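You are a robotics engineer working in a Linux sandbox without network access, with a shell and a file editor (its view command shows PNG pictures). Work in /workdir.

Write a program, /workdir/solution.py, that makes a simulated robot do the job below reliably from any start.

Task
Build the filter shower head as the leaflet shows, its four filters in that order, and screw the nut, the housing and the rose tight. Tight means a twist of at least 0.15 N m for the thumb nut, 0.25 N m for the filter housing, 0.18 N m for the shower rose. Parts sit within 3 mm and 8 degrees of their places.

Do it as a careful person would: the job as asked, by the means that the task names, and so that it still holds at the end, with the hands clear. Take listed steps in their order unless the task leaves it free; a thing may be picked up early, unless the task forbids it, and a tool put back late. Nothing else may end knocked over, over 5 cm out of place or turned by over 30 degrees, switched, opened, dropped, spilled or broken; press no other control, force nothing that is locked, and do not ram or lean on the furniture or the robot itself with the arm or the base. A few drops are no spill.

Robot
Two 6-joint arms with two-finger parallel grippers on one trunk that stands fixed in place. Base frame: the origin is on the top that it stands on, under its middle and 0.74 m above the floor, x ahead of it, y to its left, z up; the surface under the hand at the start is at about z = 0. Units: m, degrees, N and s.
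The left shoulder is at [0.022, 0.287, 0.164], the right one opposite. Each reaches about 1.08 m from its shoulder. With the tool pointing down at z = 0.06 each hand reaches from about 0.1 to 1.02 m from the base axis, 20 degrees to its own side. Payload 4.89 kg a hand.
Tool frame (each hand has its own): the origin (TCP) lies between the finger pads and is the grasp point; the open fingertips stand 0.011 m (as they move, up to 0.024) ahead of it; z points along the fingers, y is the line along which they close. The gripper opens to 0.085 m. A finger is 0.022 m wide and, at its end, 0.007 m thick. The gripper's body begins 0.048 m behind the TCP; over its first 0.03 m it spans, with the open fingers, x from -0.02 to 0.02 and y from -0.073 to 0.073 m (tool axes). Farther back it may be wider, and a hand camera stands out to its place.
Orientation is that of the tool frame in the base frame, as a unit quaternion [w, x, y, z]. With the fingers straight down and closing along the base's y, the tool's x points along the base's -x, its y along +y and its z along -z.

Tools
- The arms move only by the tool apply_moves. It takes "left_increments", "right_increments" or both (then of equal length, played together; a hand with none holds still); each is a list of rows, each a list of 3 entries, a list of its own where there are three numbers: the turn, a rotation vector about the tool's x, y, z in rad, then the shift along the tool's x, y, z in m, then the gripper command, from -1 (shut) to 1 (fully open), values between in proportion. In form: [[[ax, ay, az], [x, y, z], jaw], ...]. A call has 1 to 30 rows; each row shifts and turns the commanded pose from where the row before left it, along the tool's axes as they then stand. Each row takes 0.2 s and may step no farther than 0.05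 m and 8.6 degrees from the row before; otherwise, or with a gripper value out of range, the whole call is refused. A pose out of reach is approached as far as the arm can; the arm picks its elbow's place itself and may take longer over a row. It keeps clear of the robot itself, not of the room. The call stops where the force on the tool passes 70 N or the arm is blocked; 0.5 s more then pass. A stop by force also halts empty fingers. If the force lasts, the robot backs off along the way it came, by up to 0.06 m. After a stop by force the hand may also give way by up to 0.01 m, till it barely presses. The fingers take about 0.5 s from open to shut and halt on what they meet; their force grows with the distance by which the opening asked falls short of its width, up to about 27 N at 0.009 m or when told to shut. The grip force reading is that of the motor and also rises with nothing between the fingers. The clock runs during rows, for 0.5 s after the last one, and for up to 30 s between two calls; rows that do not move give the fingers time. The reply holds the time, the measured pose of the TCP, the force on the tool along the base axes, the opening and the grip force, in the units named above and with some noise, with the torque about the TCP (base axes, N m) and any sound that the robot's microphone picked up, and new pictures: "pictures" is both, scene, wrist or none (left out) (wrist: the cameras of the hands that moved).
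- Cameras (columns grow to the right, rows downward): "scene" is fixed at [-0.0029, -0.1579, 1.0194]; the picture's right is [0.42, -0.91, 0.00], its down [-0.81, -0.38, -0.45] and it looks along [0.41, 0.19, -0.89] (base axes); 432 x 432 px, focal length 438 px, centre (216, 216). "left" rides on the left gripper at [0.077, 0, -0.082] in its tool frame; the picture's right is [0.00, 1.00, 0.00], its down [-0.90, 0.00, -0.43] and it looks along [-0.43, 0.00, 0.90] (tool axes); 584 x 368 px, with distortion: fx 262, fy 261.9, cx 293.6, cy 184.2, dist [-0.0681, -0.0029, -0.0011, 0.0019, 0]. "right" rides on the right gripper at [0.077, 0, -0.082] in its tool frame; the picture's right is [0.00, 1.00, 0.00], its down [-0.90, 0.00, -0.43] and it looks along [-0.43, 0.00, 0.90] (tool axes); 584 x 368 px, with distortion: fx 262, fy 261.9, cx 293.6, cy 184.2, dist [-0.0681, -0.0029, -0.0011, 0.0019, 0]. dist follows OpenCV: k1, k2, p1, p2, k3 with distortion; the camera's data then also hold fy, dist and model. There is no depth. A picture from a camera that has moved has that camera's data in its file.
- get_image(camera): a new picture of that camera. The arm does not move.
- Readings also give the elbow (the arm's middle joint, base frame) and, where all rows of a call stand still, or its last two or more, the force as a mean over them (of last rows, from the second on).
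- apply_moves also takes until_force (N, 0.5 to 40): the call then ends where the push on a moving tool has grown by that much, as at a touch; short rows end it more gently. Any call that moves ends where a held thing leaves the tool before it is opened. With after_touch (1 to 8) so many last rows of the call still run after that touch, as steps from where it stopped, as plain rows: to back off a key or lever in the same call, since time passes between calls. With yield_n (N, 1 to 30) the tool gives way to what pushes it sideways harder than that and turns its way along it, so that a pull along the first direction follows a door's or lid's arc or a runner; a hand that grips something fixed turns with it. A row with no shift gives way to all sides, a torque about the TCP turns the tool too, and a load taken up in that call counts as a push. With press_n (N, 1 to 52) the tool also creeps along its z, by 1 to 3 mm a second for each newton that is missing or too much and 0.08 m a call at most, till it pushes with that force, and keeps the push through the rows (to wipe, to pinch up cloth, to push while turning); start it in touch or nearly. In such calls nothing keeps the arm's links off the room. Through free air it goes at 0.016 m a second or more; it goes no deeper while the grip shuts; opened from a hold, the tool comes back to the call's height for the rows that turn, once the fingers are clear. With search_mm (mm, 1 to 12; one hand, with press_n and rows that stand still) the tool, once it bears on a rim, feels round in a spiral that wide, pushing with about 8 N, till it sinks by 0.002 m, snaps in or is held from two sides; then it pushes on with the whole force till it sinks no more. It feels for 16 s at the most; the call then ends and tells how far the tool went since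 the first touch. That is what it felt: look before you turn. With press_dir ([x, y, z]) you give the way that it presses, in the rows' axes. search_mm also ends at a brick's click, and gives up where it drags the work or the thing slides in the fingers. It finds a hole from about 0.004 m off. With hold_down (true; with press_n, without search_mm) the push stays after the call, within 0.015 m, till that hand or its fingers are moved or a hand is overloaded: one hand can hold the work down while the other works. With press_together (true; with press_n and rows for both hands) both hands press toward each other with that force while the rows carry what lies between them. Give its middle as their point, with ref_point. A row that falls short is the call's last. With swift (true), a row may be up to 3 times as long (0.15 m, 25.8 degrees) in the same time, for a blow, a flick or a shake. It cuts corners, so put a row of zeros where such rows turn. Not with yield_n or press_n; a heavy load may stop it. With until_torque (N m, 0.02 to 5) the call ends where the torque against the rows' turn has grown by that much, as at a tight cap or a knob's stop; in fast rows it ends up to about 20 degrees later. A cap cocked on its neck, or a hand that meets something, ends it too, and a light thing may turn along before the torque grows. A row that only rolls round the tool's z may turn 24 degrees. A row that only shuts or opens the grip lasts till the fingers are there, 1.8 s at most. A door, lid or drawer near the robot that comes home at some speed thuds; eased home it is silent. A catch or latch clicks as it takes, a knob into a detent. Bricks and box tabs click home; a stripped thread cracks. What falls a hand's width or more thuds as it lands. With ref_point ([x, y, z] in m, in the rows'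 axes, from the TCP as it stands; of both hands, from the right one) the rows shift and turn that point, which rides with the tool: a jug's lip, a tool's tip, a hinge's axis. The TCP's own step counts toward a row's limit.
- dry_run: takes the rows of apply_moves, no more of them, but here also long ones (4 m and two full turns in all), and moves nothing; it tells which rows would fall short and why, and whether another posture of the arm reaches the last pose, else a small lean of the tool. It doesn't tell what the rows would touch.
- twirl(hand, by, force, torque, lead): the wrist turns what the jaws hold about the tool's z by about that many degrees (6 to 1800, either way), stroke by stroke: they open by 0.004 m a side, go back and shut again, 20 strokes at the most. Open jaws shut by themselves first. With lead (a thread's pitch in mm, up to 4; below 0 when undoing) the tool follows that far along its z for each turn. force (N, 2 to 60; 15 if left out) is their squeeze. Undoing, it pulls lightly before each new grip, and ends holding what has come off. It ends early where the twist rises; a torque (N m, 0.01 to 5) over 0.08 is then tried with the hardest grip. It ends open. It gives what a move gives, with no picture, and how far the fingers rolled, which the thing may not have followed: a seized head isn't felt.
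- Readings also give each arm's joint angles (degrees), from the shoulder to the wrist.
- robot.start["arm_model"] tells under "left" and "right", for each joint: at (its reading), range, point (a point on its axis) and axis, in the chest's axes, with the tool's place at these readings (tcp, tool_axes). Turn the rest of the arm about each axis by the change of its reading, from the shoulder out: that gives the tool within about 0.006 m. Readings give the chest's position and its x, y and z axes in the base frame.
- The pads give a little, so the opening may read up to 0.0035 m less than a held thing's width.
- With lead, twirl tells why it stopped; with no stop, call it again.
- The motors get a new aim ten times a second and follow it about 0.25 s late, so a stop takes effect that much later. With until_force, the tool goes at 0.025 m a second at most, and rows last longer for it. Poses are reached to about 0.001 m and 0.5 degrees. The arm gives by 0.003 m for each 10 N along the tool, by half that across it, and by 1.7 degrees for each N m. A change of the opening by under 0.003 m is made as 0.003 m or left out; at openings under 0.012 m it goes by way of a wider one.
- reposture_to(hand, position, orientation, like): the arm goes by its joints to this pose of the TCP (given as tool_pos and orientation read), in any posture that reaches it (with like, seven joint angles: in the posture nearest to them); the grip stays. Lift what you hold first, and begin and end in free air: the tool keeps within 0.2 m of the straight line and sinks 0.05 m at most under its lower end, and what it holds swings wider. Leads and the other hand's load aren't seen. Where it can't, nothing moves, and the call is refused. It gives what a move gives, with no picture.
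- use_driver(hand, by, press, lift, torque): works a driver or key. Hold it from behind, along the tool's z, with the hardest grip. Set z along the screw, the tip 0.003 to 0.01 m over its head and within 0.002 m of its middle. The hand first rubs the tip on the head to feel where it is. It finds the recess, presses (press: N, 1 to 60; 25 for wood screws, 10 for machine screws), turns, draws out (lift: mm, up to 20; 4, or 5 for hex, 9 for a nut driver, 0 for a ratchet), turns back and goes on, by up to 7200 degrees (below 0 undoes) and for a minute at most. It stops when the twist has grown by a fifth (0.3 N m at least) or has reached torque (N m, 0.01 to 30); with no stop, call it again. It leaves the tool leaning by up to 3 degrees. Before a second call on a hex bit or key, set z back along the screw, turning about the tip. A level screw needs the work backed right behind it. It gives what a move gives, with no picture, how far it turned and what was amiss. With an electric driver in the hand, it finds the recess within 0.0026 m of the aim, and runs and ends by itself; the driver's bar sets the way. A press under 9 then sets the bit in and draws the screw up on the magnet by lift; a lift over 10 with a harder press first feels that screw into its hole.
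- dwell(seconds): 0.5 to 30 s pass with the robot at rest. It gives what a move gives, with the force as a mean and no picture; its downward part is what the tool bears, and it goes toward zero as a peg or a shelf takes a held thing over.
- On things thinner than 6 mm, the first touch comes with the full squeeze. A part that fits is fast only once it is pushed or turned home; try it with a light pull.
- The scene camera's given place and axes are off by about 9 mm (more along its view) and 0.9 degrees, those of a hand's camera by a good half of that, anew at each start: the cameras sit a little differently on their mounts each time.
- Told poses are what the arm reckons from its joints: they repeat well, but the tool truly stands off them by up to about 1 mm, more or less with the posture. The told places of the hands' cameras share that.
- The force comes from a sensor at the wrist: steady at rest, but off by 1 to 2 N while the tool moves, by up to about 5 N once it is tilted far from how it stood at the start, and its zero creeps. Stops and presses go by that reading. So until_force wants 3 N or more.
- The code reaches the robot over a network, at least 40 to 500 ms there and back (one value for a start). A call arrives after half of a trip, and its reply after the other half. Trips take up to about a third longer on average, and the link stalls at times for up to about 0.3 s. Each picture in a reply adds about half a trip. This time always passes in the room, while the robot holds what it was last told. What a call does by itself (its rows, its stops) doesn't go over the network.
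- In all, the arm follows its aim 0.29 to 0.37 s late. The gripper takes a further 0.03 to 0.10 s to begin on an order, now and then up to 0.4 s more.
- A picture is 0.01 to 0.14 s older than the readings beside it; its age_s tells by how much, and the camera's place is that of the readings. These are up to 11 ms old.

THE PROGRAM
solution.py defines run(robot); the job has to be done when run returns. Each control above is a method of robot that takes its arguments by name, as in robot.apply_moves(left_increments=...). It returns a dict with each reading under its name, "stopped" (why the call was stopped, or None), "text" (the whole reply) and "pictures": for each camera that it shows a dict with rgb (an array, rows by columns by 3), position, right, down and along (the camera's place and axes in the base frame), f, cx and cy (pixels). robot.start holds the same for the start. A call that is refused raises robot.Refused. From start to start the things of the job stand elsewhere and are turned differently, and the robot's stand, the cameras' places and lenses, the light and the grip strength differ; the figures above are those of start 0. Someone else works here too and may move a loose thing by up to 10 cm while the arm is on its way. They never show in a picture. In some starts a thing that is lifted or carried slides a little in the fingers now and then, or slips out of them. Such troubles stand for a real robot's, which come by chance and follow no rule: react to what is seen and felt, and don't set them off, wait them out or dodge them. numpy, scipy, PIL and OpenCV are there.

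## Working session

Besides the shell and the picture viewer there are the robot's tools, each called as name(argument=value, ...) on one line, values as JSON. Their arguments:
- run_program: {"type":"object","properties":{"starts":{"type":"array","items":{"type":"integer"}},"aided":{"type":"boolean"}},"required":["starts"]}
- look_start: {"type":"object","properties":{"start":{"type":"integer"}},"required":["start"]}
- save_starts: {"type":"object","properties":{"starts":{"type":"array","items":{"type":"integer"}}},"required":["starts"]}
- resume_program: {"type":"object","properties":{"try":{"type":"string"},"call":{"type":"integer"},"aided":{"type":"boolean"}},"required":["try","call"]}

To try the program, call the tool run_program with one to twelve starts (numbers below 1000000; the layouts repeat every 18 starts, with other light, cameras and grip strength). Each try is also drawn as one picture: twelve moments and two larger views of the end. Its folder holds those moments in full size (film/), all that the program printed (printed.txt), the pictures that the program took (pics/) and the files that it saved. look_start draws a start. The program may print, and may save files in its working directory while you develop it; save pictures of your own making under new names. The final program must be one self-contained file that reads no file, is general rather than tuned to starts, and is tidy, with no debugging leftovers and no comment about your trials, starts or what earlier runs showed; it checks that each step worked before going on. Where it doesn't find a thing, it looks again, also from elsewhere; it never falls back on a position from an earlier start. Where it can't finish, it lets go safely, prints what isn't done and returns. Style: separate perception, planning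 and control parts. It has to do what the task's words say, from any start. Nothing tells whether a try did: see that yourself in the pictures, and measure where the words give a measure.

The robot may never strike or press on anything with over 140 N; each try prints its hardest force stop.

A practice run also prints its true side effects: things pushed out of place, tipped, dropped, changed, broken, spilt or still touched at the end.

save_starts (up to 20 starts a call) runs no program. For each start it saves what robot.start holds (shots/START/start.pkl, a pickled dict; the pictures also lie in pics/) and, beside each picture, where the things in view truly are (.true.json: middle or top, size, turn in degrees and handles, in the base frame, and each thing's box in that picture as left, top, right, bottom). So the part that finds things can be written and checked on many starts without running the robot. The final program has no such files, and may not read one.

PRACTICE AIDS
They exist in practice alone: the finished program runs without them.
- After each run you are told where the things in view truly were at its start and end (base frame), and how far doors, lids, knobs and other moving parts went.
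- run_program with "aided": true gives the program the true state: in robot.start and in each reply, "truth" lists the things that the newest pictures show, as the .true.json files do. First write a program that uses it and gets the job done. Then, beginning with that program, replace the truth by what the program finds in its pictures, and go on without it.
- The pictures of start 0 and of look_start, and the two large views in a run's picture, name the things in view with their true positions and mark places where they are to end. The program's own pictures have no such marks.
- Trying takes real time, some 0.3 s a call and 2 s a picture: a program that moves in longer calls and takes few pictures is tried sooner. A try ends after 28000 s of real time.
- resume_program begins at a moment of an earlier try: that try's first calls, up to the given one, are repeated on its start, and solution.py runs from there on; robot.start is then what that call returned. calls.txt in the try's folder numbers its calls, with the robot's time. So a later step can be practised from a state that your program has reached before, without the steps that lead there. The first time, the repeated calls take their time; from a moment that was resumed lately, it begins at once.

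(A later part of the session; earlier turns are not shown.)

```bash
cd /workdir && cat src/s2_view.py src/s2_match.py
```

```text
# ======================================================================================
# Perception
# ======================================================================================

# Ranges of lightness, redness, blueness and speckle, as logarithms against the board's colour.
ANY = (-9, 9)
SURFACES = {
    "board": ((-1.2, 0.3), (-0.04, 0.03), (-0.02, 0.04), ANY),
    "slate": ((-1.3, -0.1), (0.0, 0.06), (-0.15, -0.06), ANY),
    "black": ((-9, -0.55), (0.05, 0.14), (-0.12, -0.02), ANY),
    "white": ((0.15, 9), (0.06, 0.12), (-0.12, -0.03), (0, 0.025)),
    "dotted": ((-0.25, 9), (0.07, 0.13), (-0.13, -0.01), (0.04, 9)),
    "mesh": ((-0.25, 9), (0.07, 0.13), (-0.13, -0.01), (0.03, 9)),
    "chrome": ((-0.05, 9), (0.07, 0.16), (-0.18, -0.02), ANY),
    "steel": ((-0.6, 9), (0.07, 0.18), (-0.2, -0.02), ANY),
    "paper": ((-0.3, 9), (0.05, 0.14), (-0.2, -0.03), ANY),
    "yellow": (ANY, (0.16, 0.36), (-1.2, -0.55), ANY),
    "orange": (ANY, (0.45, 0.9), (-0.9, -0.35), ANY),
    "red": (ANY, (0.45, 1.3), (-0.2, -0.03), ANY),
    "blue": (ANY, (-0.6, -0.12), (0.18, 0.6), ANY),
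}
MIRRORS = ("chrome", "steel", "mesh")
TOLERANCES = np.array([0.15, 0.025, 0.03, 0.015], np.float32)


@dataclass
class Camera:
    """What has been learnt of the hand camera: its shift and turn, and the board's colour in it."""
    mount: np.ndarray = field(default_factory=lambda: np.zeros(6))
    board_colour: np.ndarray = None


class View:
    """A picture of the hand camera with the lens's distortion taken out."""

    SIZE = (660, 410)

    def __init__(self, picture, tool_position, tool_axes, opening, camera):
        self.tool_position, self.tool_axes, self.opening = tool_position, tool_axes, opening
        self.told_position = np.array(picture["position"], float)
        self.told_axes = np.array([picture[name] for name in ("right", "down", "along")], float).T
        self.focal, self.middle = picture["f"], np.array(self.SIZE) / 2
        lens = np.array([[picture["f"], 0, picture["cx"]],
                         [0, picture.get("fy", picture["f"]), picture["cy"]], [0, 0, 1]])
        ideal = np.array([[self.focal, 0, self.middle[0]], [0, self.focal, self.middle[1]],
                          [0, 0, 1]])
        maps = cv2.initUndistortRectifyMap(lens, np.array(picture.get("dist", np.zeros(5)), float),
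                                           None, ideal, self.SIZE, cv2.CV_32FC1)
        rgb = np.asarray(picture["rgb"], np.float32)
        self.rgb = np.clip(cv2.remap(rgb, *maps, cv2.INTER_CUBIC, None, cv2.BORDER_REPLICATE), 0, 255)
        self._framed = cv2.erode(cv2.remap(np.ones(rgb.shape[:2], np.uint8), *maps, cv2.INTER_NEAREST),
                                 np.ones((5, 5), np.uint8), borderValue=0)
        self.place(camera.mount)
        if camera.board_colour is None:
            camera.board_colour = self._bluest_colour()
        self._maps = {0: self._find_edges()}
        self._looks = self._find_looks(camera.board_colour)

    def place(self, mount):
        """Sets the camera's pose, given how it sits on its mount."""
        self.position = self.told_position + self.told_axes @ mount[:3]
        self.axes = self.told_axes @ rotation(mount[3:])
        self.__dict__.pop("clear", None)

    def project(self, points):
        local = (points - self.position) @ self.axes
        return local[..., :2] / np.maximum(local[..., 2:], 0.01) * self.focal + self.middle

    def on_level(self, pixels, height):
        """Where the rays through these pixels meet a level plane."""
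        flat = (np.asarray(pixels, float) - self.middle) / self.focal
        rays = np.concatenate([flat, np.ones_like(flat[..., :1])], axis=-1) @ self.axes.T
        return self.position + rays * (height - self.position[2]) / np.minimum(rays[..., 2:], -0.05)

    def _blanked(self, mask, solids):
        mask = mask.copy()
        for points in solids:
            outline = cv2.convexHull(np.round(self.project(points)).astype(np.int32))
            cv2.fillConvexPoly(mask, outline, 0)
        return mask

    @cached_property
    def clear(self):
        """1 where the picture shows the room, 0 on the fingers and outside the frame."""
        corners = [np.array(np.meshgrid(*zip(*box))).reshape(3, -1).T
                   for box in hand_boxes(self.opening)[:7]]
        return self._blanked(self._framed, self.tool_position + corners @ self.tool_axes.T)

    def without(self, solids):
        """The same view with some convex sets of points blanked out."""
        view = copy(self)
        view.clear = self._blanked(self.clear, solids)
        return view

    def shows(self, points):
        return sample(self.clear, self.project(points)) > 0

    def _find_edges(self):
        """Edges as vectors at twice their angle, of length about 1 on the crest of a clear one."""
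        shade = cv2.GaussianBlur(np.sqrt(self.rgb + 4), (0, 0), 0.7)
        dx, dy = (cv2.Sobel(shade, cv2.CV_32F, *order, scale=1 / 8) for order in ((1, 0), (0, 1)))
        energy = (dx * dx + dy * dy).sum(axis=2)
        doubled = np.dstack([(dx * dx - dy * dy).sum(axis=2), 2 * (dx * dy).sum(axis=2)])
        crest = cv2.GaussianBlur(cv2.dilate(energy, np.ones((3, 3), np.uint8)), (0, 0), 1.0)
        return doubled / (crest + 0.06)[..., None]

    def edges(self, blur):
        if blur not in self._maps:
            self._maps[blur] = cv2.GaussianBlur(self._maps[0], (0, 0), blur) * (1 + blur / 2)
        return self._maps[blur]

    def _bluest_colour(self):
        """The colour of the large blue-grey thing in the picture."""
        colours = np.log(cv2.blur(self.rgb, (5, 5))[self.clear > 0] + 4)
        blueness = colours[:, 2] - colours[:, 0]
        return np.median(colours[blueness > np.percentile(blueness, 78)], axis=0)

    def _find_looks(self, board_colour):
        def logs(blur):
            return np.log(cv2.GaussianBlur(self.rgb, (0, 0), blur) + 4) - board_colour

        light, (red, green, blue) = logs(0.6).mean(axis=2), cv2.split(logs(1.0))
        pits = cv2.morphologyEx(light, cv2.MORPH_BLACKHAT, np.ones((5, 5), np.uint8))
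        return light, red - green, blue - green, cv2.GaussianBlur(np.minimum(pits, 0.2), (0, 0), 2)

    def likeness(self, surface):
        """How much each pixel looks like this surface, from 0 to 1."""
        if surface not in self._maps:
            misfit = sum(((look - np.clip(look, *limits)) / tolerance) ** 2 for look, limits, tolerance
                         in zip(self._looks, SURFACES[surface], TOLERANCES))
            self._maps[surface] = np.exp(-misfit / 2)
        return self._maps[surface]


def sample(image, pixels):
    """An image's values at an array of pixels; 0 outside."""
    count = pixels.size // 2
    rows = np.zeros((count // 1024 + 1, 1024, 2), np.float32)
    rows.reshape(-1, 2)[:count] = pixels.reshape(-1, 2)
    values = cv2.remap(image, rows, None, cv2.INTER_LINEAR).reshape(-1, *image.shape[2:])
    return values[:count].reshape(pixels.shape[:-1] + image.shape[2:])


def evidence(view, shape, positions, axes, blur, alike):
    """How well a picture bears out each of many poses of a shape.

    Returns, for the edges and then for each surface, their agreement with the picture and the
    share of them that is in view. Poses that are alike share one sight of the shape.
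    """
    to_eye = view.position - positions
    distances = np.linalg.norm(to_eye, axis=1)
    rises = (to_eye * axes).sum(axis=1)
    facing = unit(to_eye - axes * rises[:, None] + 1e-9)
    frames = (np.stack([facing, np.cross(axes, facing), axes], axis=1) @ view.axes).astype(np.float32)
    origins = (-to_eye @ view.axes).astype(np.float32)[:, None]
    step = 5 if alike else 12
    tilts = np.round(np.degrees(np.arccos(np.clip(rises / distances, -1, 1))) / step).astype(int)
    ranges = np.clip(np.round(np.log2(distances) * 2), -7, 0).astype(int)
    sights = np.full(len(tilts), tilts[0] * 8 - ranges[0]) if alike else tilts * 8 - ranges
    thin = slice(None, None, 1 if blur < 1 else 2 if alike else 3)
    result = np.zeros((1 + len(shape.surfaces), 2, len(positions)))

    def flatten(points, chosen):
        local = points @ frames[chosen] + origins[chosen]
        flat = local[..., :2] / np.maximum(local[..., 2:], 0.01)
        pixels = flat * view.focal + view.middle.astype(np.float32)
        return flat, pixels, sample(view.clear, pixels)

    for sight in np.unique(sights):
        edges, tangents, patches = shape.sight(sight // 8 * step, 2.0 ** -(sight % 8 / 2))
        chosen = np.flatnonzero(sights == sight)
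        flat, pixels, seen = flatten(edges[thin], chosen)
        way = tangents[thin] @ frames[chosen]
        x, y = (way[..., i] - flat[..., i] * way[..., 2] for i in (0, 1))
        found = sample(view.edges(blur), pixels)
        along = (found[..., 0] * (y * y - x * x) - found[..., 1] * 2 * x * y) / (x * x + y * y + 1e-9)
        result[0][:, chosen] = (along * seen).mean(axis=1), seen.mean(axis=1)
        count = sum(len(spots[thin]) for spots in patches.values())
        for surface, spots in patches.items():
            _, pixels, seen = flatten(spots[thin, 0], chosen)
            if surface in MIRRORS:  # They have no colour of their own where they mirror the table.
                seen = seen * (frames[chosen] @ view.axes[2] @ spots[thin, 1].T > 0.1)
            agreement = (sample(view.likeness(surface), pixels) * seen).sum(axis=1)
            result[1 + shape.surfaces.index(surface)][:, chosen] = np.array(
                [agreement, seen.sum(axis=1)]) / count
    return result


def matches(views, shape, positions, axes, blur=0.0, alike=True):
    """A figure from 0 to about 1 for each pose, over all the views."""
    total = sum(evidence(view, shape, positions, axes, blur, alike) for view in views)
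    agreement, seen = total[:, 0], total[:, 1]
    weights = np.clip(seen[1:] / 0.1, 1e-3, 1)
    likeness = (agreement[1:] + 0.001) / (seen[1:] + 0.005) + 0.02
    colour = np.exp((weights * np.log(likeness)).sum(axis=0) / weights.sum(axis=0))
    return agreement[0] / np.maximum(seen[0], 0.85) * (0.2 + 0.8 * colour)


COARSE, FINE = (2, 1.4, 1, 0.7, 0, 0, 0, 0), (0.7, 0, 0, 0, 0)


def fit(views, body, shifts, tilts=(), blurs=COARSE):
    """Moves a body to where it best suits the views.

    Its position may change by about each of the shifts, and its axis by about each of the tilts.
    """
    views = [view for view in views if view.shows(body.hull()).mean() > 0.2]
    if not views:
        return replace(body, match=0.0)
    modes = np.array([[*shift, 0, 0, 0] for shift in shifts] + [[0, 0, 0, *tilt] for tilt in tilts])
    dice = np.random.default_rng(0)
    mean, spread = np.zeros(len(modes)), np.eye(len(modes))

    def poses(draws):
        changes = draws @ modes
        return body.position + changes[:, :3], unit(body.axis + changes[:, 3:])

    for blur in blurs:
        draws = np.vstack([mean, dice.multivariate_normal(mean, spread, 40 * len(modes))])
        scores = matches(views, body.shape, *poses(draws), blur) - 0.002 * (draws ** 2).sum(axis=1)
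        best = draws[np.argsort(-scores)[:len(draws) // 8]]
        spread = 0.15 * spread + 0.85 * (best - mean).T @ (best - mean) / len(best)
        mean = best.mean(axis=0)
    positions, axes = poses(mean[None])
    return Body(body.shape, positions[0], axes[0], float(matches(views, body.shape, positions, axes)[0]))


def fit_freely(views, body):
    """Fits a body that may lie in any way."""
    body = fit(views, body, np.eye(3) * 4 * MM, across(body.axis) * 0.2)
    return fit(views, body, np.eye(3) * 1.5 * MM, across(body.axis) * 0.07, FINE)
```

```bash
cd /workdir && cat src/s2_scene.py; cat dev/devtail.py; cat dev/build.sh; cat dev/e21.py; cat dev/tv.sh; cat dev/ed.py
```

```text
BOARD_TOP = 12 * MM
TABLE_AREA = ((0.12, -0.64), (0.68, 0.46))


def table_grid(step, height):
    (x0, y0), (x1, y1) = TABLE_AREA
    x, y = np.meshgrid(np.arange(x0, x1, step), np.arange(y0, y1, step))
    return np.dstack([x, y, np.full_like(x, height)])


def largest_patch(views, surface, grid, allowed=True):
    """The points of a level grid that lie in the largest patch of this surface."""
    seen = np.array([sample(view.clear, view.project(grid)) for view in views])
    alike = np.array([sample(view.likeness(surface), view.project(grid)) for view in views])
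    mask = (((alike * seen).sum(axis=0) > 0.5 * seen.sum(axis=0)) & allowed).astype(np.uint8)
    mask = cv2.morphologyEx(mask, cv2.MORPH_OPEN, np.ones((5, 5), np.uint8))
    count, labels, stats, _ = cv2.connectedComponentsWithStats(mask)
    return grid[labels == 1 + np.argmax(stats[1:, cv2.CC_STAT_AREA])] if count > 1 else grid[:0, 0]


@dataclass(frozen=True, eq=False)
class Bench:
    """The parts board on the table, and the leaflet that leans back behind it."""
    middle: np.ndarray
    axes: np.ndarray
    half_size: np.ndarray
    leaflet_foot: float
    leaflet_span: tuple

    LEAFLET_TOP = 0.27
    LEAFLET_SLOPE = 0.68

    @classmethod
    def seen_in(cls, views):
        grid = table_grid(2 * MM, BOARD_TOP)
        board = largest_patch(views, "board", grid)
        if len(board) * (2 * MM) ** 2 < 0.05:
            return None
        middle, size, angle = cv2.minAreaRect((board[:, :2] / MM).astype(np.float32))
        grid = table_grid(2 * MM, 0.0)
        far_edge = board[:, 0].max()
        paper = largest_patch(views, "paper", grid, np.abs(grid[..., 0] - far_edge - 0.08) < 0.07)
        foot, span = far_edge + 0.03, (-1.0, 1.0)
        if len(paper) * (2 * MM) ** 2 > 0.003:
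            foot = np.percentile([paper[paper[:, 1] == y, 0].min() for y in set(paper[:, 1])], 25)
            along = paper[np.abs(paper[:, 0] - foot - 15 * MM) < 8 * MM, 1]
            span = (along.min(), along.max())
        return cls(np.array(middle) * MM, rotation(UP * np.radians(angle))[:2, :2],
                   np.array(size) * MM / 2 + MM, foot, span)

    def off_board(self, points):
        """Level distance outside the board's outline; negative within it."""
        return (np.abs((points[..., :2] - self.middle) @ self.axes) - self.half_size).max(axis=-1)

    def level(self, points):
        return np.where(self.off_board(points) < 0, BOARD_TOP, 0.0)

    def leaflet_distance(self, points):
        x, y, z = np.moveaxis(points, -1, 0)
        return np.max([(self.leaflet_foot + self.LEAFLET_SLOPE * z - x) * 0.82, z - self.LEAFLET_TOP,
                       self.leaflet_span[0] - y, y - self.leaflet_span[1]], axis=0)

    def leaflet_pieces(self, height):
        """The leaflet from this height up, and its side borders."""
        right, left = self.leaflet_span
        return [np.array([[self.leaflet_foot + self.LEAFLET_SLOPE * z, y, z]
                          for y in span for z in (lowest, self.LEAFLET_TOP)])
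                for span, lowest in (((right, left), height), ((right - 0.02, right + 0.03), 0.0),
                                     ((left - 0.03, left + 0.02), 0.0))]

    def ground_distance(self, points):
        return np.minimum(points[..., 2],
                          np.maximum(points[..., 2] - BOARD_TOP, self.off_board(points)))


def resting_axes(kind):
    """The ways in which a part may lie, about 10 mm apart at its ends."""
    tilts = {*kind.rests, 30, 60} if kind.may_lean and kind is not HOUSING else kind.rests
    counts = [int(2 * np.pi * kind.shape.size * np.sin(np.radians(tilt)) / (10 * MM)) + 1
              for tilt in tilts]
    return np.array([direction(360 * i / count, tilt)
                     for tilt, count in zip(tilts, counts) for i in range(count)])


def guess_places(views, kind, bench):
    """A few different places on the table where the views may show a part, the likeliest first."""
    shape, axes = kind.shape, resting_axes(kind)
    grid = table_grid(4 * MM, BOARD_TOP + min(shape.radius, -shape.bottom)).reshape(-1, 3)
    grid = grid[bench.leaflet_distance(grid * [1, 1, 0]) > 5 * MM]
    guesses = []
    for view in views:
        hints = sum(view.likeness(surface) for surface in shape.surfaces)
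        hints = ((cv2.blur(hints, (5, 5)) > 0.45) * view.clear).astype(np.uint8)
        gaps = sample(cv2.distanceTransform(1 - hints, cv2.DIST_L2, 3), view.project(grid))
        gaps *= (grid - view.position) @ view.axes[:, 2] / view.focal
        seeds = grid[(gaps < 0.8 * min(shape.size, 65 * MM)) & view.shows(grid)]
        if len(seeds):
            feet = seeds * [1, 1, 0] + UP * bench.level(seeds)[:, None]
            positions = (feet + UP * shape.depth(axes)[:, None, None]).reshape(-1, 3)
            turned = np.repeat(axes, len(seeds), axis=0)
            scores = np.concatenate([
                matches([view], shape, positions[i:i + 5000], turned[i:i + 5000], 1.4, alike=False)
                for i in range(0, len(positions), 5000)])
            guesses += [Body(shape, positions[i], turned[i], scores[i])
                        for i in np.argsort(-scores)[:300]]

    def differ(a, b):
        cosine = abs(a.axis @ b.axis) if kind.two_sided else a.axis @ b.axis
        return np.linalg.norm(a.position - b.position) > 0.3 * shape.size or cosine < 0.7

    chosen = []
    for guess in sorted(guesses, key=lambda body: -body.match):
        if len(chosen) < 8 and all(differ(guess, other) for other in chosen):
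            chosen.append(guess)
    return chosen


def calibrate(camera, views, bodies):
    """Finds how the camera sits on its mount, from upright bodies that several views show.

    Returns whether the views then agree with each other.
    """
    for reach in (6 * MM, 2 * MM, 1 * MM):
        sightings = []
        for view in views:
            for index, body in enumerate(bodies):
                tall = body.shape is assembly(())
                if view.shows(body.hull()).mean() > 0.95:
                    seen = fit([view], body, LEVEL * reach, LEVEL * reach * 6 if tall else ())
                    heights = [body.shape.top, 20 * MM] if tall else [body.shape.top]
                    sightings += [(view, index, height, view.project(seen.position + seen.axis * height))
                                  for height in heights if seen.match > 0.3]
        if len(sightings) < 12:
            return False

        def misses(values):
            for view in views:
                view.place(values[:6])
            shifts = values[6:].reshape(-1, 2) @ LEVEL
            return np.concatenate([view.project(bodies[i].position + shifts[i] + UP * height) - pixel
                                   for view, i, height, pixel in sightings] + [values * 20])

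        found = least_squares(misses, np.r_[camera.mount, np.zeros(2 * len(bodies))],
                              loss="cauchy", f_scale=reach / MM * 0.4, x_scale=MM)
        error = np.median(np.abs(misses(found.x)))
        camera.mount = found.x[:6]
        bodies = [replace(body, position=body.position + shift)
                  for body, shift in zip(bodies, found.x[6:].reshape(-1, 2) @ LEVEL)]
    return error < 0.5


class Scene:
    """Where the things on the table are.

    The base is found by its foot, but its body holds the post and all that is built in.
    """

    SEARCH_ORDER = (BASE, NUT, WASHER, CERAMIC, ZINC, CARBON, RING, FLEECE, STRAINER, STUD, ROSE,
                    HOUSING)

    def __init__(self):
        self.camera = Camera()
        self.bench = None
        self.bodies = {}
        self.built = []
        self.false_leads = []

    def keep(self, kind, body):
        self.bodies[kind] = replace(body, shape=assembly(tuple(self.built))) if kind is BASE else body

    def others(self, kind):
        return [body for other, body in self.bodies.items() if other is not kind]

    def add_to_base(self, kind):
        self.built.append(kind)
        self.bodies.pop(kind, None)
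        self.keep(BASE, self.bodies[BASE])

    def unhidden(self, views, kind, height):
        """The views without the other things that rise above this height."""
        solids = [points for other, body in self.bodies.items()
                  if other not in (kind, PEGS.get(kind), HOUSING)
                  for points in body.slices() if points[:, 2].max() > height]
        return [view.without(solids) for view in views]

    def _gap(self, kind, body):
        """How far a body is from the nearest other thing."""
        points = body.filling()
        return np.min([self.bench.leaflet_distance(points)]
                      + [other.distance(points) for name, other in self.bodies.items()
                         if name not in (kind, PEGS.get(kind))])

    def _fit_lying(self, views, kind, body):
        """Fits a body that lies about. One that seems to rest by itself is taken as such."""
        if not kind.may_lean:
            return fit(views, body, LEVEL * 4 * MM)
        free = fit_freely(views, body)
        axis = -free.axis if kind.two_sided and free.axis[2] < 0 else free.axis
        tilt = min(kind.rests, key=lambda rest: abs(rest - tilt_of(axis)))
        axis = direction(heading_of(axis), tilt)
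        swing = [np.cross(UP, axis) * 0.1] if tilt % 180 else ()
        grounds = (self.bench.level(free.position), PEG_REST)[:2 if kind in PEGS else 1]
        resting = max((fit(views, Body(body.shape, free.position * [1, 1, 0]
                                       + UP * (ground + body.shape.depth(axis)), axis),
                           LEVEL * 4 * MM, swing) for ground in grounds), key=lambda b: b.match)
        propped = (self._gap(kind, free) < 4 * MM
                   or abs(self.bench.off_board(free.position)) < body.shape.radius)
        return resting if resting.match > (0.9 if propped else 0.7) * free.match else free

    def recheck(self, views, kind):
        """Fits a thing near where it was last seen. Returns whether it is there."""
        body = replace(self.bodies[kind], shape=kind.shape)
        views = self.unhidden(views, kind, max(body.hull()[:, 2].max(), 27 * MM))
        found = self._fit_lying(views, kind, body)
        if found.match > kind.least_match:
            self.keep(kind, found)
        return found.match > kind.least_match

    def measure_base(self, view):
        """Fits the whole of the base, which tells best where its top is."""
        self.keep(BASE, fit([view], self.bodies[BASE], LEVEL * 1.5 * MM))

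    def search(self, views, kind):
        """Looks for a thing in the open, and then on other things. Returns whether it was found."""
        self.bodies.pop(kind, None)
        leaflet = self.bench.leaflet_pieces(70 * MM if kind is HOUSING else -5 * MM)
        views = [view.without(leaflet) for view in views]
        best = 0.0
        for height, trust in ((15 * MM, 1.0), (33 * MM, 0.75)):
            unexplained = self.unhidden(views, kind, height)
            for guess in guess_places(unexplained, kind, self.bench):
                body = self._fit_lying(unexplained, kind, guess)
                credit = trust * self.credit(kind, body)
                if trust * body.match > kind.least_match and credit > best and self._has_room(kind, body):
                    best = credit
                    self.keep(kind, body)
            if best > 0.3:
                break
        return kind in self.bodies

    def credit(self, kind, body):
        """A body's match, less for each time that a close look found nothing there."""
        return body.match * 0.5 ** sum(other is kind and flat_distance(place, body.position) < 15 * MM
                                       for other, place in self.false_leads)

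    def _has_room(self, kind, body):
        return self._gap(kind, body) > -5 * MM and body.lowest > -6 * MM

    def update(self, views):
        """Checks every thing that is not built in yet, and searches for those that are gone."""
        self.bench = Bench.seen_in(views) or self.bench
        kinds = [kind for kind in self.SEARCH_ORDER if kind not in self.built]
        for kind in kinds:
            if kind in self.bodies and not self.recheck(views, kind):
                del self.bodies[kind]
        for kind in kinds:
            if kind not in self.bodies and self.search(views, kind) and kind in PEGS:
                body, peg = self.bodies[kind], PEGS[kind]
                if abs(body.lowest - PEG_REST) < 3 * MM and peg not in self.bodies:
                    self.bodies[peg] = Body(peg.shape, body.position * [1, 1, 0] + UP * 18 * MM)

    def check_neighbours(self, views, kind):
        """Finds again the things near a part that the views no longer show in their places."""
        for other, body in list(self.bodies.items()):
            if (other in (BASE, *LEAFLET_ORDER) and other is not kind
                    and flat_distance(body.position, self.bodies[kind].position) < 0.16):
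                body = replace(body, shape=other.shape)
                clear = self.unhidden(views, other, max(body.hull()[:, 2].max(), 27 * MM))
                if (max(view.shows(body.hull()).mean() for view in clear) > 0.8
                        and fit(clear, body, LEVEL * 3 * MM).match < 0.7 * other.least_match
                        and not self.search(views, other)):
                    self.keep(other, body)

    def seat_of(self, kind):
        return self.bodies[BASE].position + UP * kind.seat

    def is_on_base(self, kind):
        body, seat = self.bodies[kind], self.seat_of(kind)
        return flat_distance(body.position, seat) < 20 * MM and body.position[2] > seat[2] - 6 * MM

    def is_seated(self, kind):
        return self.is_on_base(kind) and (self.bodies[kind].position - self.seat_of(kind))[2] < 3.5 * MM

    def find_on_base(self, views, kind):
        """Looks for a part on the base, in its seat or above. Returns whether it is there."""
        self.bodies.pop(kind, None)
        seat, base = self.seat_of(kind), self.bodies[BASE]
        views = self.unhidden(views, kind, seat[2] + kind.shape.top) if kind is RING else views
        rise = base.position[2] + base.shape.top - kind.shape.bottom - seat[2]
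        aside = np.arange(-12, 13, 4) * MM if kind is RING else [0.0]
        places = seat + np.array(list(product(aside, aside, np.arange(0, rise + 3 * MM, 1.5 * MM))))
        axes = [UP] + [direction(heading, 14) for heading in range(0, 360, 60)]
        guesses = []
        for axis in axes:
            scores = matches(views, kind.shape, places, np.tile(axis, (len(places), 1)), 1.0, False)
            guesses.append(Body(kind.shape, places[np.argmax(scores)], axis, scores.max()))
        upright = fit(views, guesses[0], np.diag([0.5, 0.5, 2]) * MM)
        askew = fit_freely(views, max(guesses, key=lambda body: body.match))
        if askew.match > max(upright.match / 0.85, kind.least_match):
            self.bodies[kind] = askew
        elif upright.match > 0.7 * kind.least_match:
            self.bodies[kind] = upright
        return kind in self.bodies


def find_in_hand(view, body):
    """Fits a held part. It counts as slid or swung only where that suits the view clearly better."""
    sideways, closing, ahead = view.tool_axes.T
    swing = np.cross(closing, body.axis)
    leeway = [sideways * 5 * MM, closing * MM, ahead * 5 * MM]
    kept = fit([view], body, [sideways * MM, closing * MM])
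    slid = fit([view], fit([view], body, leeway), view.tool_axes.T * MM, (), FINE)
    swung = fit([view], fit([view], body, leeway, [swing * 0.2]), view.tool_axes.T * MM,
                [swing * 0.05, closing * 0.02], FINE)
    return max((kept, 1.0), (slid, 0.88), (swung, 0.76), key=lambda pair: pair[0].match * pair[1])[0]


# ---- dev logging
import pickle,time,os,traceback
LOG=[]; TRACE=open('trace.txt','w'); CTX={'tag':''}; STOP_AFTER=None
def tr(*a): print(*a,file=TRACE,flush=True)
def f1(v,k=1000): return '['+' '.join('%.1f'%(x*k) for x in v)+']'
class Spy:
    def __init__(s,robot): s.r=robot; s.start=robot.start; s.Refused=robot.Refused; s.n=0; s.truth={}; s.t=0; s.last=None
    def apply_moves(s,**k):
        r=s.r.apply_moves(**k); s.n+=1; s.t=r['time']; s.last=r
        if r.get('pictures'): s.truth={t['name']:t for t in r.pop('truth',None) or []}
        o={a:b for a,b in k.items() if 'incre' not in a and a!='pictures'}
        if r['stopped'] or 'search_mm' in o: tr('    stop#%d'%s.n,o,(r['stopped'] or '')[:70],f1(r['right_tool_pos']),r['right_force'],r['right_moment'],{a:b for a,b in r.items() if not a.startswith(('head','stops','left','right','chest','text','time','stopped','pict','truth'))})
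        for l in r['text'].split('\n'):
            if 'sound' in l or 'heard' in l: tr('    SOUND#%d'%s.n,l)
        return r
def tb(name):
    t=SPY.truth.get(name); return 'T%s t%d'%(f1(t['centre']),t['tilt']) if t else 'T?'
def fb(b): return '%s t%.0f m%.2f'%(f1(b.position),tilt_of(b.axis),b.match) if b else None
def wrapm(cls,name,post=None,pre=False):
    f=getattr(cls,name)
    def g(self,*a,**k):
        old=CTX['tag']
        if cls is Job and name!='look': CTX['tag']=name
        if pre: tr('%s #%d t%.0f'%(name,SPY.n,SPY.t),*[x.name for x in a if isinstance(x,Kind)])
        try: r=f(self,*a,**k)
        except Setback as e:
            if pre: tr('  !!',name,'#%d'%SPY.n,e)
            raise
        finally: tag=CTX['tag']; CTX['tag']=old
        if post: post(self,r,*a)
        return r
    setattr(cls,name,g)
def _look(j,v):
    P=dict(j.arm.reply['pictures']['right']); h=j.hold
    LOG.append(dict(tag=CTX['tag'],n=SPY.n,P=P,p=v.tool_position,R=v.tool_axes,w=v.opening,truth=SPY.truth,mount=j.scene.camera.mount.copy(),built=[k.name for k in j.scene.built],
        bodies={k.name:(b.position,b.axis,b.match) for k,b in j.scene.bodies.items()},hold=h and (h.kind.name,h.offset,h.axis)))
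wrapm(Job,'look',_look)
wrapm(Job,'get_ready',lambda j,r:tr(' mount',f1(j.scene.camera.mount),*['\n  %s %s %s'%(k.name,fb(b),'') for k,b in j.scene.bodies.items()]),True)
wrapm(Job,'survey',lambda j,r,k:tr('  found',fb(j.scene.bodies.get(k)),tb(k.name)),True)
wrapm(Job,'inspect',lambda j,r,k:tr('  inspect L%d'%(len(LOG)-1),fb(j.scene.bodies.get(k)),tb(k.name),'base',fb(j.scene.bodies[BASE]),tb('filter base')))
wrapm(Job,'approach',lambda j,g,k:tr('  approach L%d'%(len(LOG)-1),fb(j.scene.bodies.get(k)),tb(k.name),'grip%d yaw%.0f lean%.0f open%.0f depth%.1f'%(GRIPS[k].index(g.grip),g.pose.yaw,g.pose.lean,g.opening*1000,g.depth*1000)))
def _ch(j,r,v):
    t=SPY.truth.get(j.hold.kind.name)
    tr('  hold L%d'%(len(LOG)-1),f1(j.hold.offset),'lean%.1f side%.1f m%.2f'%(j.hold.lean,np.degrees(j.hold.axis[1]),CTX['m']),t and 'T'+f1((np.array(t['centre'])-v.tool_position)@v.tool_axes)+' t%d'%t['tilt'],'w%.1f g%.1f'%(j.arm.opening*1000,j.arm.squeeze))
wrapm(Job,'check_hold',_ch)
_fih=find_in_hand
def find_in_hand(v,b):
    r=_fih(v,b); CTX['m']=r.match; return r
wrapm(Job,'line_up',lambda j,r:tr('  base',fb(j.scene.bodies[BASE]),tb('filter base')))
wrapm(Job,'lower',lambda j,r,h,e,s,*a:tr('  lower',r,'below entry %.1f over seat %.1f'%((e.position[2]-j.arm.position[2])*1000,(j.arm.position[2]-s.position[2])*1000),j.arm.force))
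for n in ('pick','put_on','put_down','centre_ring','screw_down'): wrapm(Job,n,None,True)
wrapm(Arm,'twist',lambda a,r:tr('    twist %.3f yaw%.1f z%.1f F%s'%(r,a.aim.yaw,a.position[2]*1000,a.force)))
_run=run
def run(robot):
    global SPY
    SPY=Spy(robot); t0=time.process_time()
    try: _run(SPY)
    except Exception: print(traceback.format_exc()[-900:])
    finally: print('calls',SPY.n,'pics',len(LOG),'t%.0f'%SPY.t,'cpu%.0f'%(time.process_time()-t0)); pickle.dump(LOG,open('log.pkl','wb'))
#!/bin/bash
cd /workdir; cat src/s0_head.py src/s1_shapes.py src/s2_view.py src/s2_match.py src/s2_scene.py src/s3_plan.py src/s4_control.py src/s5_job.py > final.py
if [ "$1" = final ]; then cp final.py solution.py; else cat final.py dev/devtail.py $1 > solution.py; fi
python3 -m pyflakes final.py 2>/dev/null; python3 -m py_compile solution.py
def run(robot):
    A=Arm(robot,'right'); A.aim=replace(A.aim,lean=0.0)
    def rel():
        A.picture(); T={t['name']:t for t in A.reply['truth']}
        return int(T['thumb nut']['yaw']-T['filter base']['yaw']),int(T['filter base']['yaw'])
    def reset():
        for _ in range(4):
            A.grip(0.038); A.roll(A.joints[-1]*-1-20); A.grip(0)
            r=rel()[0]
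            if r>124: break
            A.roll(-(130-r)-5,step=6)
        return rel()
    for name,step,rows,n in (('3x1',3,1,14),('6x1',6,1,8),('12x1',12,1,5),('4x6',4,6,3),('10x3',10,3,3)):
        o=[reset()]
        for i in range(n):
            A.roll(step*rows,step=step+0.01); m=A.moment[2]; o.append('%.0f:%d'%(m*100,rel()[0]))
        A.grip(0.038); print(name,*o,rel())
    for tq in (0.15,0.2,0.3):
        r0=reset(); A.grip(0.038); r=robot.twirl(hand='right',by=120,lead=1.5,torque=tq); A.reply=r; A.jaw=A.opening; A._adopt_measured()
        print('twirl',tq,r0,rel(),[l for l in r['text'].split('\n') if 'rolled' in l or 'stopped' in l or 'heard' in l])
#!/bin/bash
# compact trace view
awk '/twist/{split($0,a," "); t=t" "a[2]; next} {if(t!=""){print "    tw"t; t=""} print}' /workdir/runs/$1*/trace.txt | sed 's/stopped in row \([0-9]*\) (right hand): /r\1 /; s/the force on the tool changed by as m[a-z]*/touch/; s/the torque grew by the amount asked; *t*h*e*/torque/; s/ {}$//' | cut -c1-${2:-190}
def sub(f,a,b,n=1):
    f='/workdir/src/'+f
    s=open(f).read(); assert s.count(a)>=1,(f,a); assert n==0 or s.count(a)==n,(f,a,s.count(a)); open(f,'w').write(s.replace(a,b))
def between(f,a,b,new):
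    f='/workdir/src/'+f
    s=open(f).read(); assert s.count(a)==1,(f,a,s.count(a)); i=s.index(a); j=s.index(b,i+1) if b else len(s); open(f,'w').write(s[:i]+new+s[j:])
```

```bash
cd /workdir && ls runs | tail -20; dev/tv.sh 032_start257 170 | head -150
```

```text
025_start165
026_start165
027_start165
028_start165
029_start111
029_start129
029_start147
029_start165
029_start183
029_start201
030_start5
031_start126
032_start252
032_start253
032_start254
032_start256
032_start257
032_start258
033_start257
034_start257
get_ready #0 t0
 mount [-6.4 0.2 2.7 -4.8 9.5 -1.6] 
  filter base [324.5 -60.2 12.0] t0 m0.48  
  thumb nut [317.2 -329.0 17.5] t0 m0.65  
  washer [294.4 -275.1 23.0] t0 m0.73  
  washer's peg [294.4 -275.1 18.0] t0 m0.00  
  ceramic filter [497.6 193.5 20.0] t0 m0.41  
  zinc filter [492.6 25.5 20.0] t0 m0.41  
  carbon filter [363.6 216.4 20.0] t0 m0.44  
  sealing ring [294.7 79.5 23.0] t0 m0.58  
  ring's peg [294.7 79.5 18.0] t0 m0.00  
  fleece filter [431.4 225.6 20.0] t0 m0.68  
  strainer [383.5 62.6 16.0] t0 m0.56  
  spare stud [404.4 -305.4 18.0] t0 m0.40  
  shower rose [434.3 -335.7 33.0] t0 m0.54  
  filter housing [432.9 -254.9 39.3] t90 m0.41 
pick #21 t54 sealing ring
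  approach L12 [294.3 80.2 23.0] t0 m0.56 T[295.0 80.0 23.0] t0 grip1 yaw-56 lean0 open65 depth9.8
put_down #41 t128
    stop#43 {'until_force': 3} r8 touch [330.6 150.1 32.0] [-0.1, 0.3, 0.6] [0.0, -0.04, 0.02] {'head pan, tilt': [3.9, 48.3]}
pick #45 t138 sealing ring
  approach L14 [329.8 149.3 14.0] t0 m0.74 T[331.0 150.0 14.0] t0 grip0 yaw-11 lean0 open16 depth0.8
    stop#56 {} r1 the force on the tool passed its limit  [329.6 149.5 39.3] [-0.5, -0.3, 3.4] [-0.03, 0.05, 0.03] {'head pan, tilt': [3.9, 48.3], 'stops so far': '1, the
  !! pick #58 it is not seen in the fingers
put_down #58 t163
    stop#60 {'until_force': 3} r8 touch [330.0 150.2 39.2] [0.0, -0.3, 0.8] [0.05, -0.02, 0.01] {'head pan, tilt': [3.9, 48.3], 'stops so far': '1, the hardest at 70 N'}
survey #62 t171 sealing ring
  inspect L19 None T[330.0 150.0 14.0] t0 base [325.1 -60.8 12.0] t0 m0.42 T[325.0 -60.0 88.0] t0
  found [330.2 148.7 14.0] t0 m0.65 T[330.0 150.0 14.0] t0
pick #72 t196 sealing ring
  approach L21 [329.6 149.2 14.0] t0 m0.72 T[330.0 150.0 14.0] t0 grip0 yaw34 lean0 open16 depth0.8
  hold L22 [0.4 0.3 23.2] lean0.1 side-0.0 m0.30 T[-0.5 0.5 23.2] t1 w30.7 g0.0
put_on #88 t228
  hold L23 [0.1 -0.4 23.2] lean0.1 side-0.0 m0.29 T[-0.7 0.0 22.8] t1 w30.7 g0.1
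  base [324.6 -60.6 12.0] t0 m0.62 T[325.0 -60.0 88.0] t0
  lower True below entry 70.6 over seat 25.4 [-0.1  0.2 -0.1]
  inspect L24 [324.7 -60.7 66.6] t0 m0.27 T[325.0 -59.0 70.0] t0 base [325.1 -61.4 12.0] t0 m0.47 T[325.0 -60.0 88.0] t0
pick #101 t259 strainer
  approach L26 [383.7 62.6 16.0] t0 m0.58 T[384.0 63.0 16.0] t0 grip0 yaw-11 lean0 open52 depth2.5
  hold L27 [0.6 -0.5 21.5] lean0.2 side0.0 m0.53 T[0.0 -0.4 21.2] t0 w39.7 g19.4
put_on #115 t291
  hold L28 [0.4 -0.4 21.5] lean0.2 side-0.0 m0.39 T[-0.1 0.0 21.3] t0 w39.7 g19.2
  base [324.9 -60.2 12.0] t0 m0.59 T[325.0 -60.0 88.0] t0
  lower True below entry 71.7 over seat 12.3 [0.  0.2 0.1]
  inspect L29 [324.7 -60.4 83.5] t0 m0.26 T[325.0 -60.0 84.0] t0 base [325.2 -61.2 12.0] t0 m0.45 T[325.0 -60.0 88.0] t0
pick #128 t321 fleece filter
  approach L31 [431.8 225.6 20.0] t0 m0.75 T[432.0 226.0 20.0] t0 grip0 yaw-11 lean0 open52 depth6.5
  hold L32 [-0.0 -0.2 16.6] lean-0.0 side-0.0 m0.51 T[-0.5 -0.2 16.3] t0 w39.7 g19.3
put_on #143 t351
  hold L33 [0.4 -0.2 16.6] lean-0.0 side-0.0 m0.46 T[0.2 0.0 16.9] t0 w39.7 g18.7
  base [324.6 -60.1 12.0] t0 m0.53 T[325.0 -60.0 88.0] t0
  lower True below entry 70.2 over seat 5.8 [-0.2  0.2  0. ]
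  inspect L34 [325.4 -61.1 95.3] t0 m0.31 T[325.0 -60.0 96.0] t0 base [325.1 -61.5 12.0] t0 m0.48 T[325.0 -60.0 88.0] t0
pick #155 t380 zinc filter
  approach L36 [492.9 25.5 20.0] t0 m0.60 T[493.0 26.0 20.0] t0 grip0 yaw-11 lean0 open52 depth6.5
  hold L37 [0.3 -0.1 17.0] lean-0.0 side0.0 m0.53 T[-0.3 -0.1 17.2] t0 w39.7 g19.2
put_on #170 t410
  hold L38 [-0.1 -0.3 17.0] lean-0.0 side0.0 m0.49 T[-0.1 -0.3 16.6] t0 w39.7 g19.3
  base [324.8 -60.2 12.0] t0 m0.50 T[325.0 -60.0 88.0] t0
  lower True below entry 57.2 over seat 2.8 [-0.7  0.  -0.5]
  inspect L39 [325.1 -60.7 110.8] t0 m0.39 T[325.0 -59.0 112.0] t0 base [325.1 -61.5 12.0] t0 m0.48 T[325.0 -60.0 88.0] t0
pick #184 t440 carbon filter
  approach L41 [363.6 216.7 20.0] t0 m0.63 T[364.0 217.0 20.0] t0 grip0 yaw-11 lean0 open52 depth6.5
  hold L42 [-0.2 -0.2 17.3] lean0.1 side-0.0 m0.52 T[-0.9 -0.2 17.4] t0 w38.9 g18.9
put_on #200 t471
  hold L43 [-0.6 -0.3 17.3] lean0.1 side-0.0 m0.48 T[-0.3 -0.3 16.8] t0 w38.9 g18.8
  base [324.8 -60.2 12.0] t0 m0.49 T[325.0 -60.0 88.0] t0
  lower True below entry 40.5 over seat 3.5 [-0.3  0.4 -0.4]
  inspect L44 [324.7 -60.6 127.1] t0 m0.31 T[325.0 -60.0 128.0] t0 base [325.3 -61.5 12.0] t0 m0.49 T[325.0 -60.0 88.0] t0
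pick #212 t499 ceramic filter
  approach L46 [497.7 193.6 20.0] t0 m0.65 T[498.0 194.0 20.0] t0 grip0 yaw-11 lean0 open52 depth6.5
  hold L47 [-0.4 -0.4 16.0] lean0.3 side-0.0 m0.53 T[-0.7 0.4 15.9] t0 w38.9 g19.1
put_on #226 t528
  hold L48 [-0.7 -0.3 16.0] lean0.3 side0.0 m0.52 T[-1.1 -0.2 15.6] t0 w38.9 g18.9
  base [324.3 -60.1 12.0] t0 m0.52 T[325.0 -60.0 88.0] t0
  lower True below entry 25.8 over seat 2.2 [-0.7  0.   0. ]
  inspect L49 [323.9 -60.4 143.0] t0 m0.48 T[324.0 -60.0 144.0] t0 base [324.6 -61.6 12.0] t0 m0.44 T[325.0 -60.0 88.0] t0
pick #240 t557 thumb nut
  approach L51 [317.8 -329.4 17.5] t0 m0.69 T[318.0 -329.0 18.0] t0 grip0 yaw-11 lean0 open42 depth3.0
  hold L52 [0.2 -0.1 20.9] lean0.2 side0.0 m0.45 T[-0.6 -0.1 21.1] t0 w28.4 g19.3
put_on #253 t584
  hold L53 [-0.1 -0.5 20.9] lean0.2 side-0.0 m0.53 T[-0.1 0.4 20.5] t0 w28.4 g19.7
  base [324.1 -60.2 12.0] t0 m0.49 T[325.0 -60.0 88.0] t0
    stop#258 {'until_force': 3} r10 touch [324.8 -60.0 187.5] [0.1, 0.6, 0.3] [-0.05, -0.1, 0.01] {'head pan, tilt': [3.9, 48.3], 'stops so far': '1, the hardest at 70 N'
  lower True below entry 2.9 over seat 9.1 [0.1 0.6 0.3]
  inspect L54 [325.2 -61.2 165.3] t0 m0.63 T[325.0 -60.0 166.0] t0 base [324.9 -61.6 12.0] t0 m0.40 T[325.0 -60.0 88.0] t0
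screw_down #263 t605 thumb nut
    tw 0.010 0.000 -0.010
    stop#285 {'until_torque': 0.075} r6 torque [325.0 -60.7 184.9] [-0.5, 2.0, -0.4] [-0.06, -0.06, -0.01] {'head pan, tilt': [3.9, 48.3], 'stops so far': '1, the hardest
    tw 0.040 0.020 0.030 0.020 0.020 0.020 0.030 0.040 0.040 0.020 0.030 0.030 0.040 0.040 0.060 0.050 0.020 0.020 0.020 0.000 0.010 0.010
    stop#364 {'until_torque': 0.075} r10 torque [325.2 -61.1 177.7] [-0.5, 0.3, -1.0] [0.0, -0.08, -0.08] {'head pan, tilt': [3.9, 48.3], 'stops so far': '1, the hardest 
    tw 0.080 0.150 0.160 0.150 0.150 0.140 0.110 0.060 0.080 0.070 -0.010 0.050 0.230 0.150 0.180 0.190
  inspect L55 [325.1 -62.0 156.7] t0 m0.63 T[325.0 -61.0 157.0] t0 base [325.2 -62.5 12.0] t0 m0.43 T[325.0 -61.0 88.0] t0
pick #402 t889 filter housing
  approach L57 [425.7 -268.2 39.3] t90 m0.35 T[426.0 -268.0 39.0] t90 grip0 yaw144 lean0 open80 depth14.0
  hold L58 [-0.4 0.8 7.8] lean89.9 side-0.0 m0.26 T[0.4 -0.7 6.8] t90 w53.6 g25.3
put_on #419 t925
  hold L59 [0.4 -0.7 7.8] lean89.9 side0.0 m0.22 T[0.1 -0.3 7.2] t90 w53.6 g24.8
  base [324.6 -61.7 12.0] t0 m0.48 T[325.0 -61.0 88.0] t0
    stop#428 {'until_force': 5} r4 touch [327.6 -66.9 135.4] [-6.7, -1.5, -5.0] [-0.12, 0.07, -0.88] {'head pan, tilt': [3.9, 48.3], 'stops so far': '1, the hardest at 70
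  lower True below entry 85.8 over seat 6.2 [-6.7 -1.5 -5. ]
  inspect L60 [325.5 -62.4 134.9] t0 m0.44 T[325.0 -61.0 135.0] t0 base [325.4 -62.6 12.0] t0 m0.37 T[325.0 -61.0 88.0] t0
screw_down #434 t968 filter housing
    tw 0.030 0.000 0.010 0.000
    stop#461 {'until_torque': 0.125} r24 torque [325.8 -62.8 166.8] [0.4, 0.2, 0.4] [-0.05, -0.08, -0.15] {'head pan, tilt': [3.9, 48.3], 'stops so far': '1, the hardest 
    tw 0.270 0.560
  inspect L61 [326.6 -64.4 127.9] t0 m0.47 T[326.0 -62.0 129.0] t0 base [325.7 -63.7 12.0] t0 m0.36 T[326.0 -62.0 88.0] t0
pick #471 t1061 washer
  approach L63 [294.4 -275.9 23.0] t0 m0.79 T[295.0 -276.0 23.0] t0 grip0 yaw-11 lean0 open44 depth9.0
  hold L64 [-0.2 0.1 13.8] lean-0.1 side-0.0 m0.28 T[-0.7 0.3 13.5] t0 w31.3 g8.9
put_on #492 t1099
  hold L65 [-0.3 0.0 13.8] lean-0.1 side-0.0 m0.35 T[-0.5 0.3 13.9] t0 w31.3 g8.2
  base [325.2 -62.8 12.0] t0 m0.45 T[326.0 -62.0 88.0] t0
    stop#500 {'until_force': 3} r10 touch [324.4 -62.9 200.3] [0.8, 1.2, -0.4] [-0.05, 0.02, 0.01] {'head pan, tilt': [3.9, 48.3], 'stops so far': '1, the hardest at 70 N
  lower True below entry 2.5 over seat 11.5 [ 0.8  1.2 -0.4]
  inspect L66 [325.6 -63.5 172.9] t0 m0.28 T[325.0 -63.0 175.0] t0 base [325.8 -63.6 12.0] t0 m0.39 T[326.0 -62.0 88.0] t0
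pick #505 t1124 shower rose
  approach L68 [431.7 -340.5 33.0] t0 m0.41 T[432.0 -340.0 33.0] t0 grip0 yaw-11 lean0 open75 depth19.0
  hold L69 [-1.2 0.2 17.8] lean-0.2 side0.0 m0.19 T[0.7 -0.4 14.1] t0 w57.1 g25.3
put_on #521 t1156
  hold L70 [-1.8 -0.2 17.8] lean-0.2 side-0.0 m0.22 T[0.2 -0.1 14.6] t1 w57.1 g24.9
  base [325.0 -62.8 12.0] t0 m0.44 T[326.0 -62.0 88.0] t0
  lower True below entry 4.9 over seat 5.1 [ 1.  -1.   2.9]
  inspect L71 [325.7 -63.6 202.2] t0 m0.46 T[326.0 -62.0 203.0] t0 base [325.5 -63.6 12.0] t0 m0.41 T[326.0 -62.0 88.0] t0
screw_down #535 t1184 shower rose
    tw 0.010 0.010 0.010 0.010
    stop#565 {'until_torque': 0.09} r23 torque [325.8 -63.8 210.6] [-0.9, 0.7, 0.0] [-0.08, -0.05, -0.02] {'head pan, tilt': [3.9, 48.3], 'stops so far': '1, the hardest 
    tw 0.060 0.150 0.220 0.340
  inspect L72 [325.6 -64.6 196.8] t0 m0.48 T[325.0 -63.0 198.0] t0 base [325.3 -64.5 12.0] t0 m0.39 T[325.0 -63.0 88.0] t0
```

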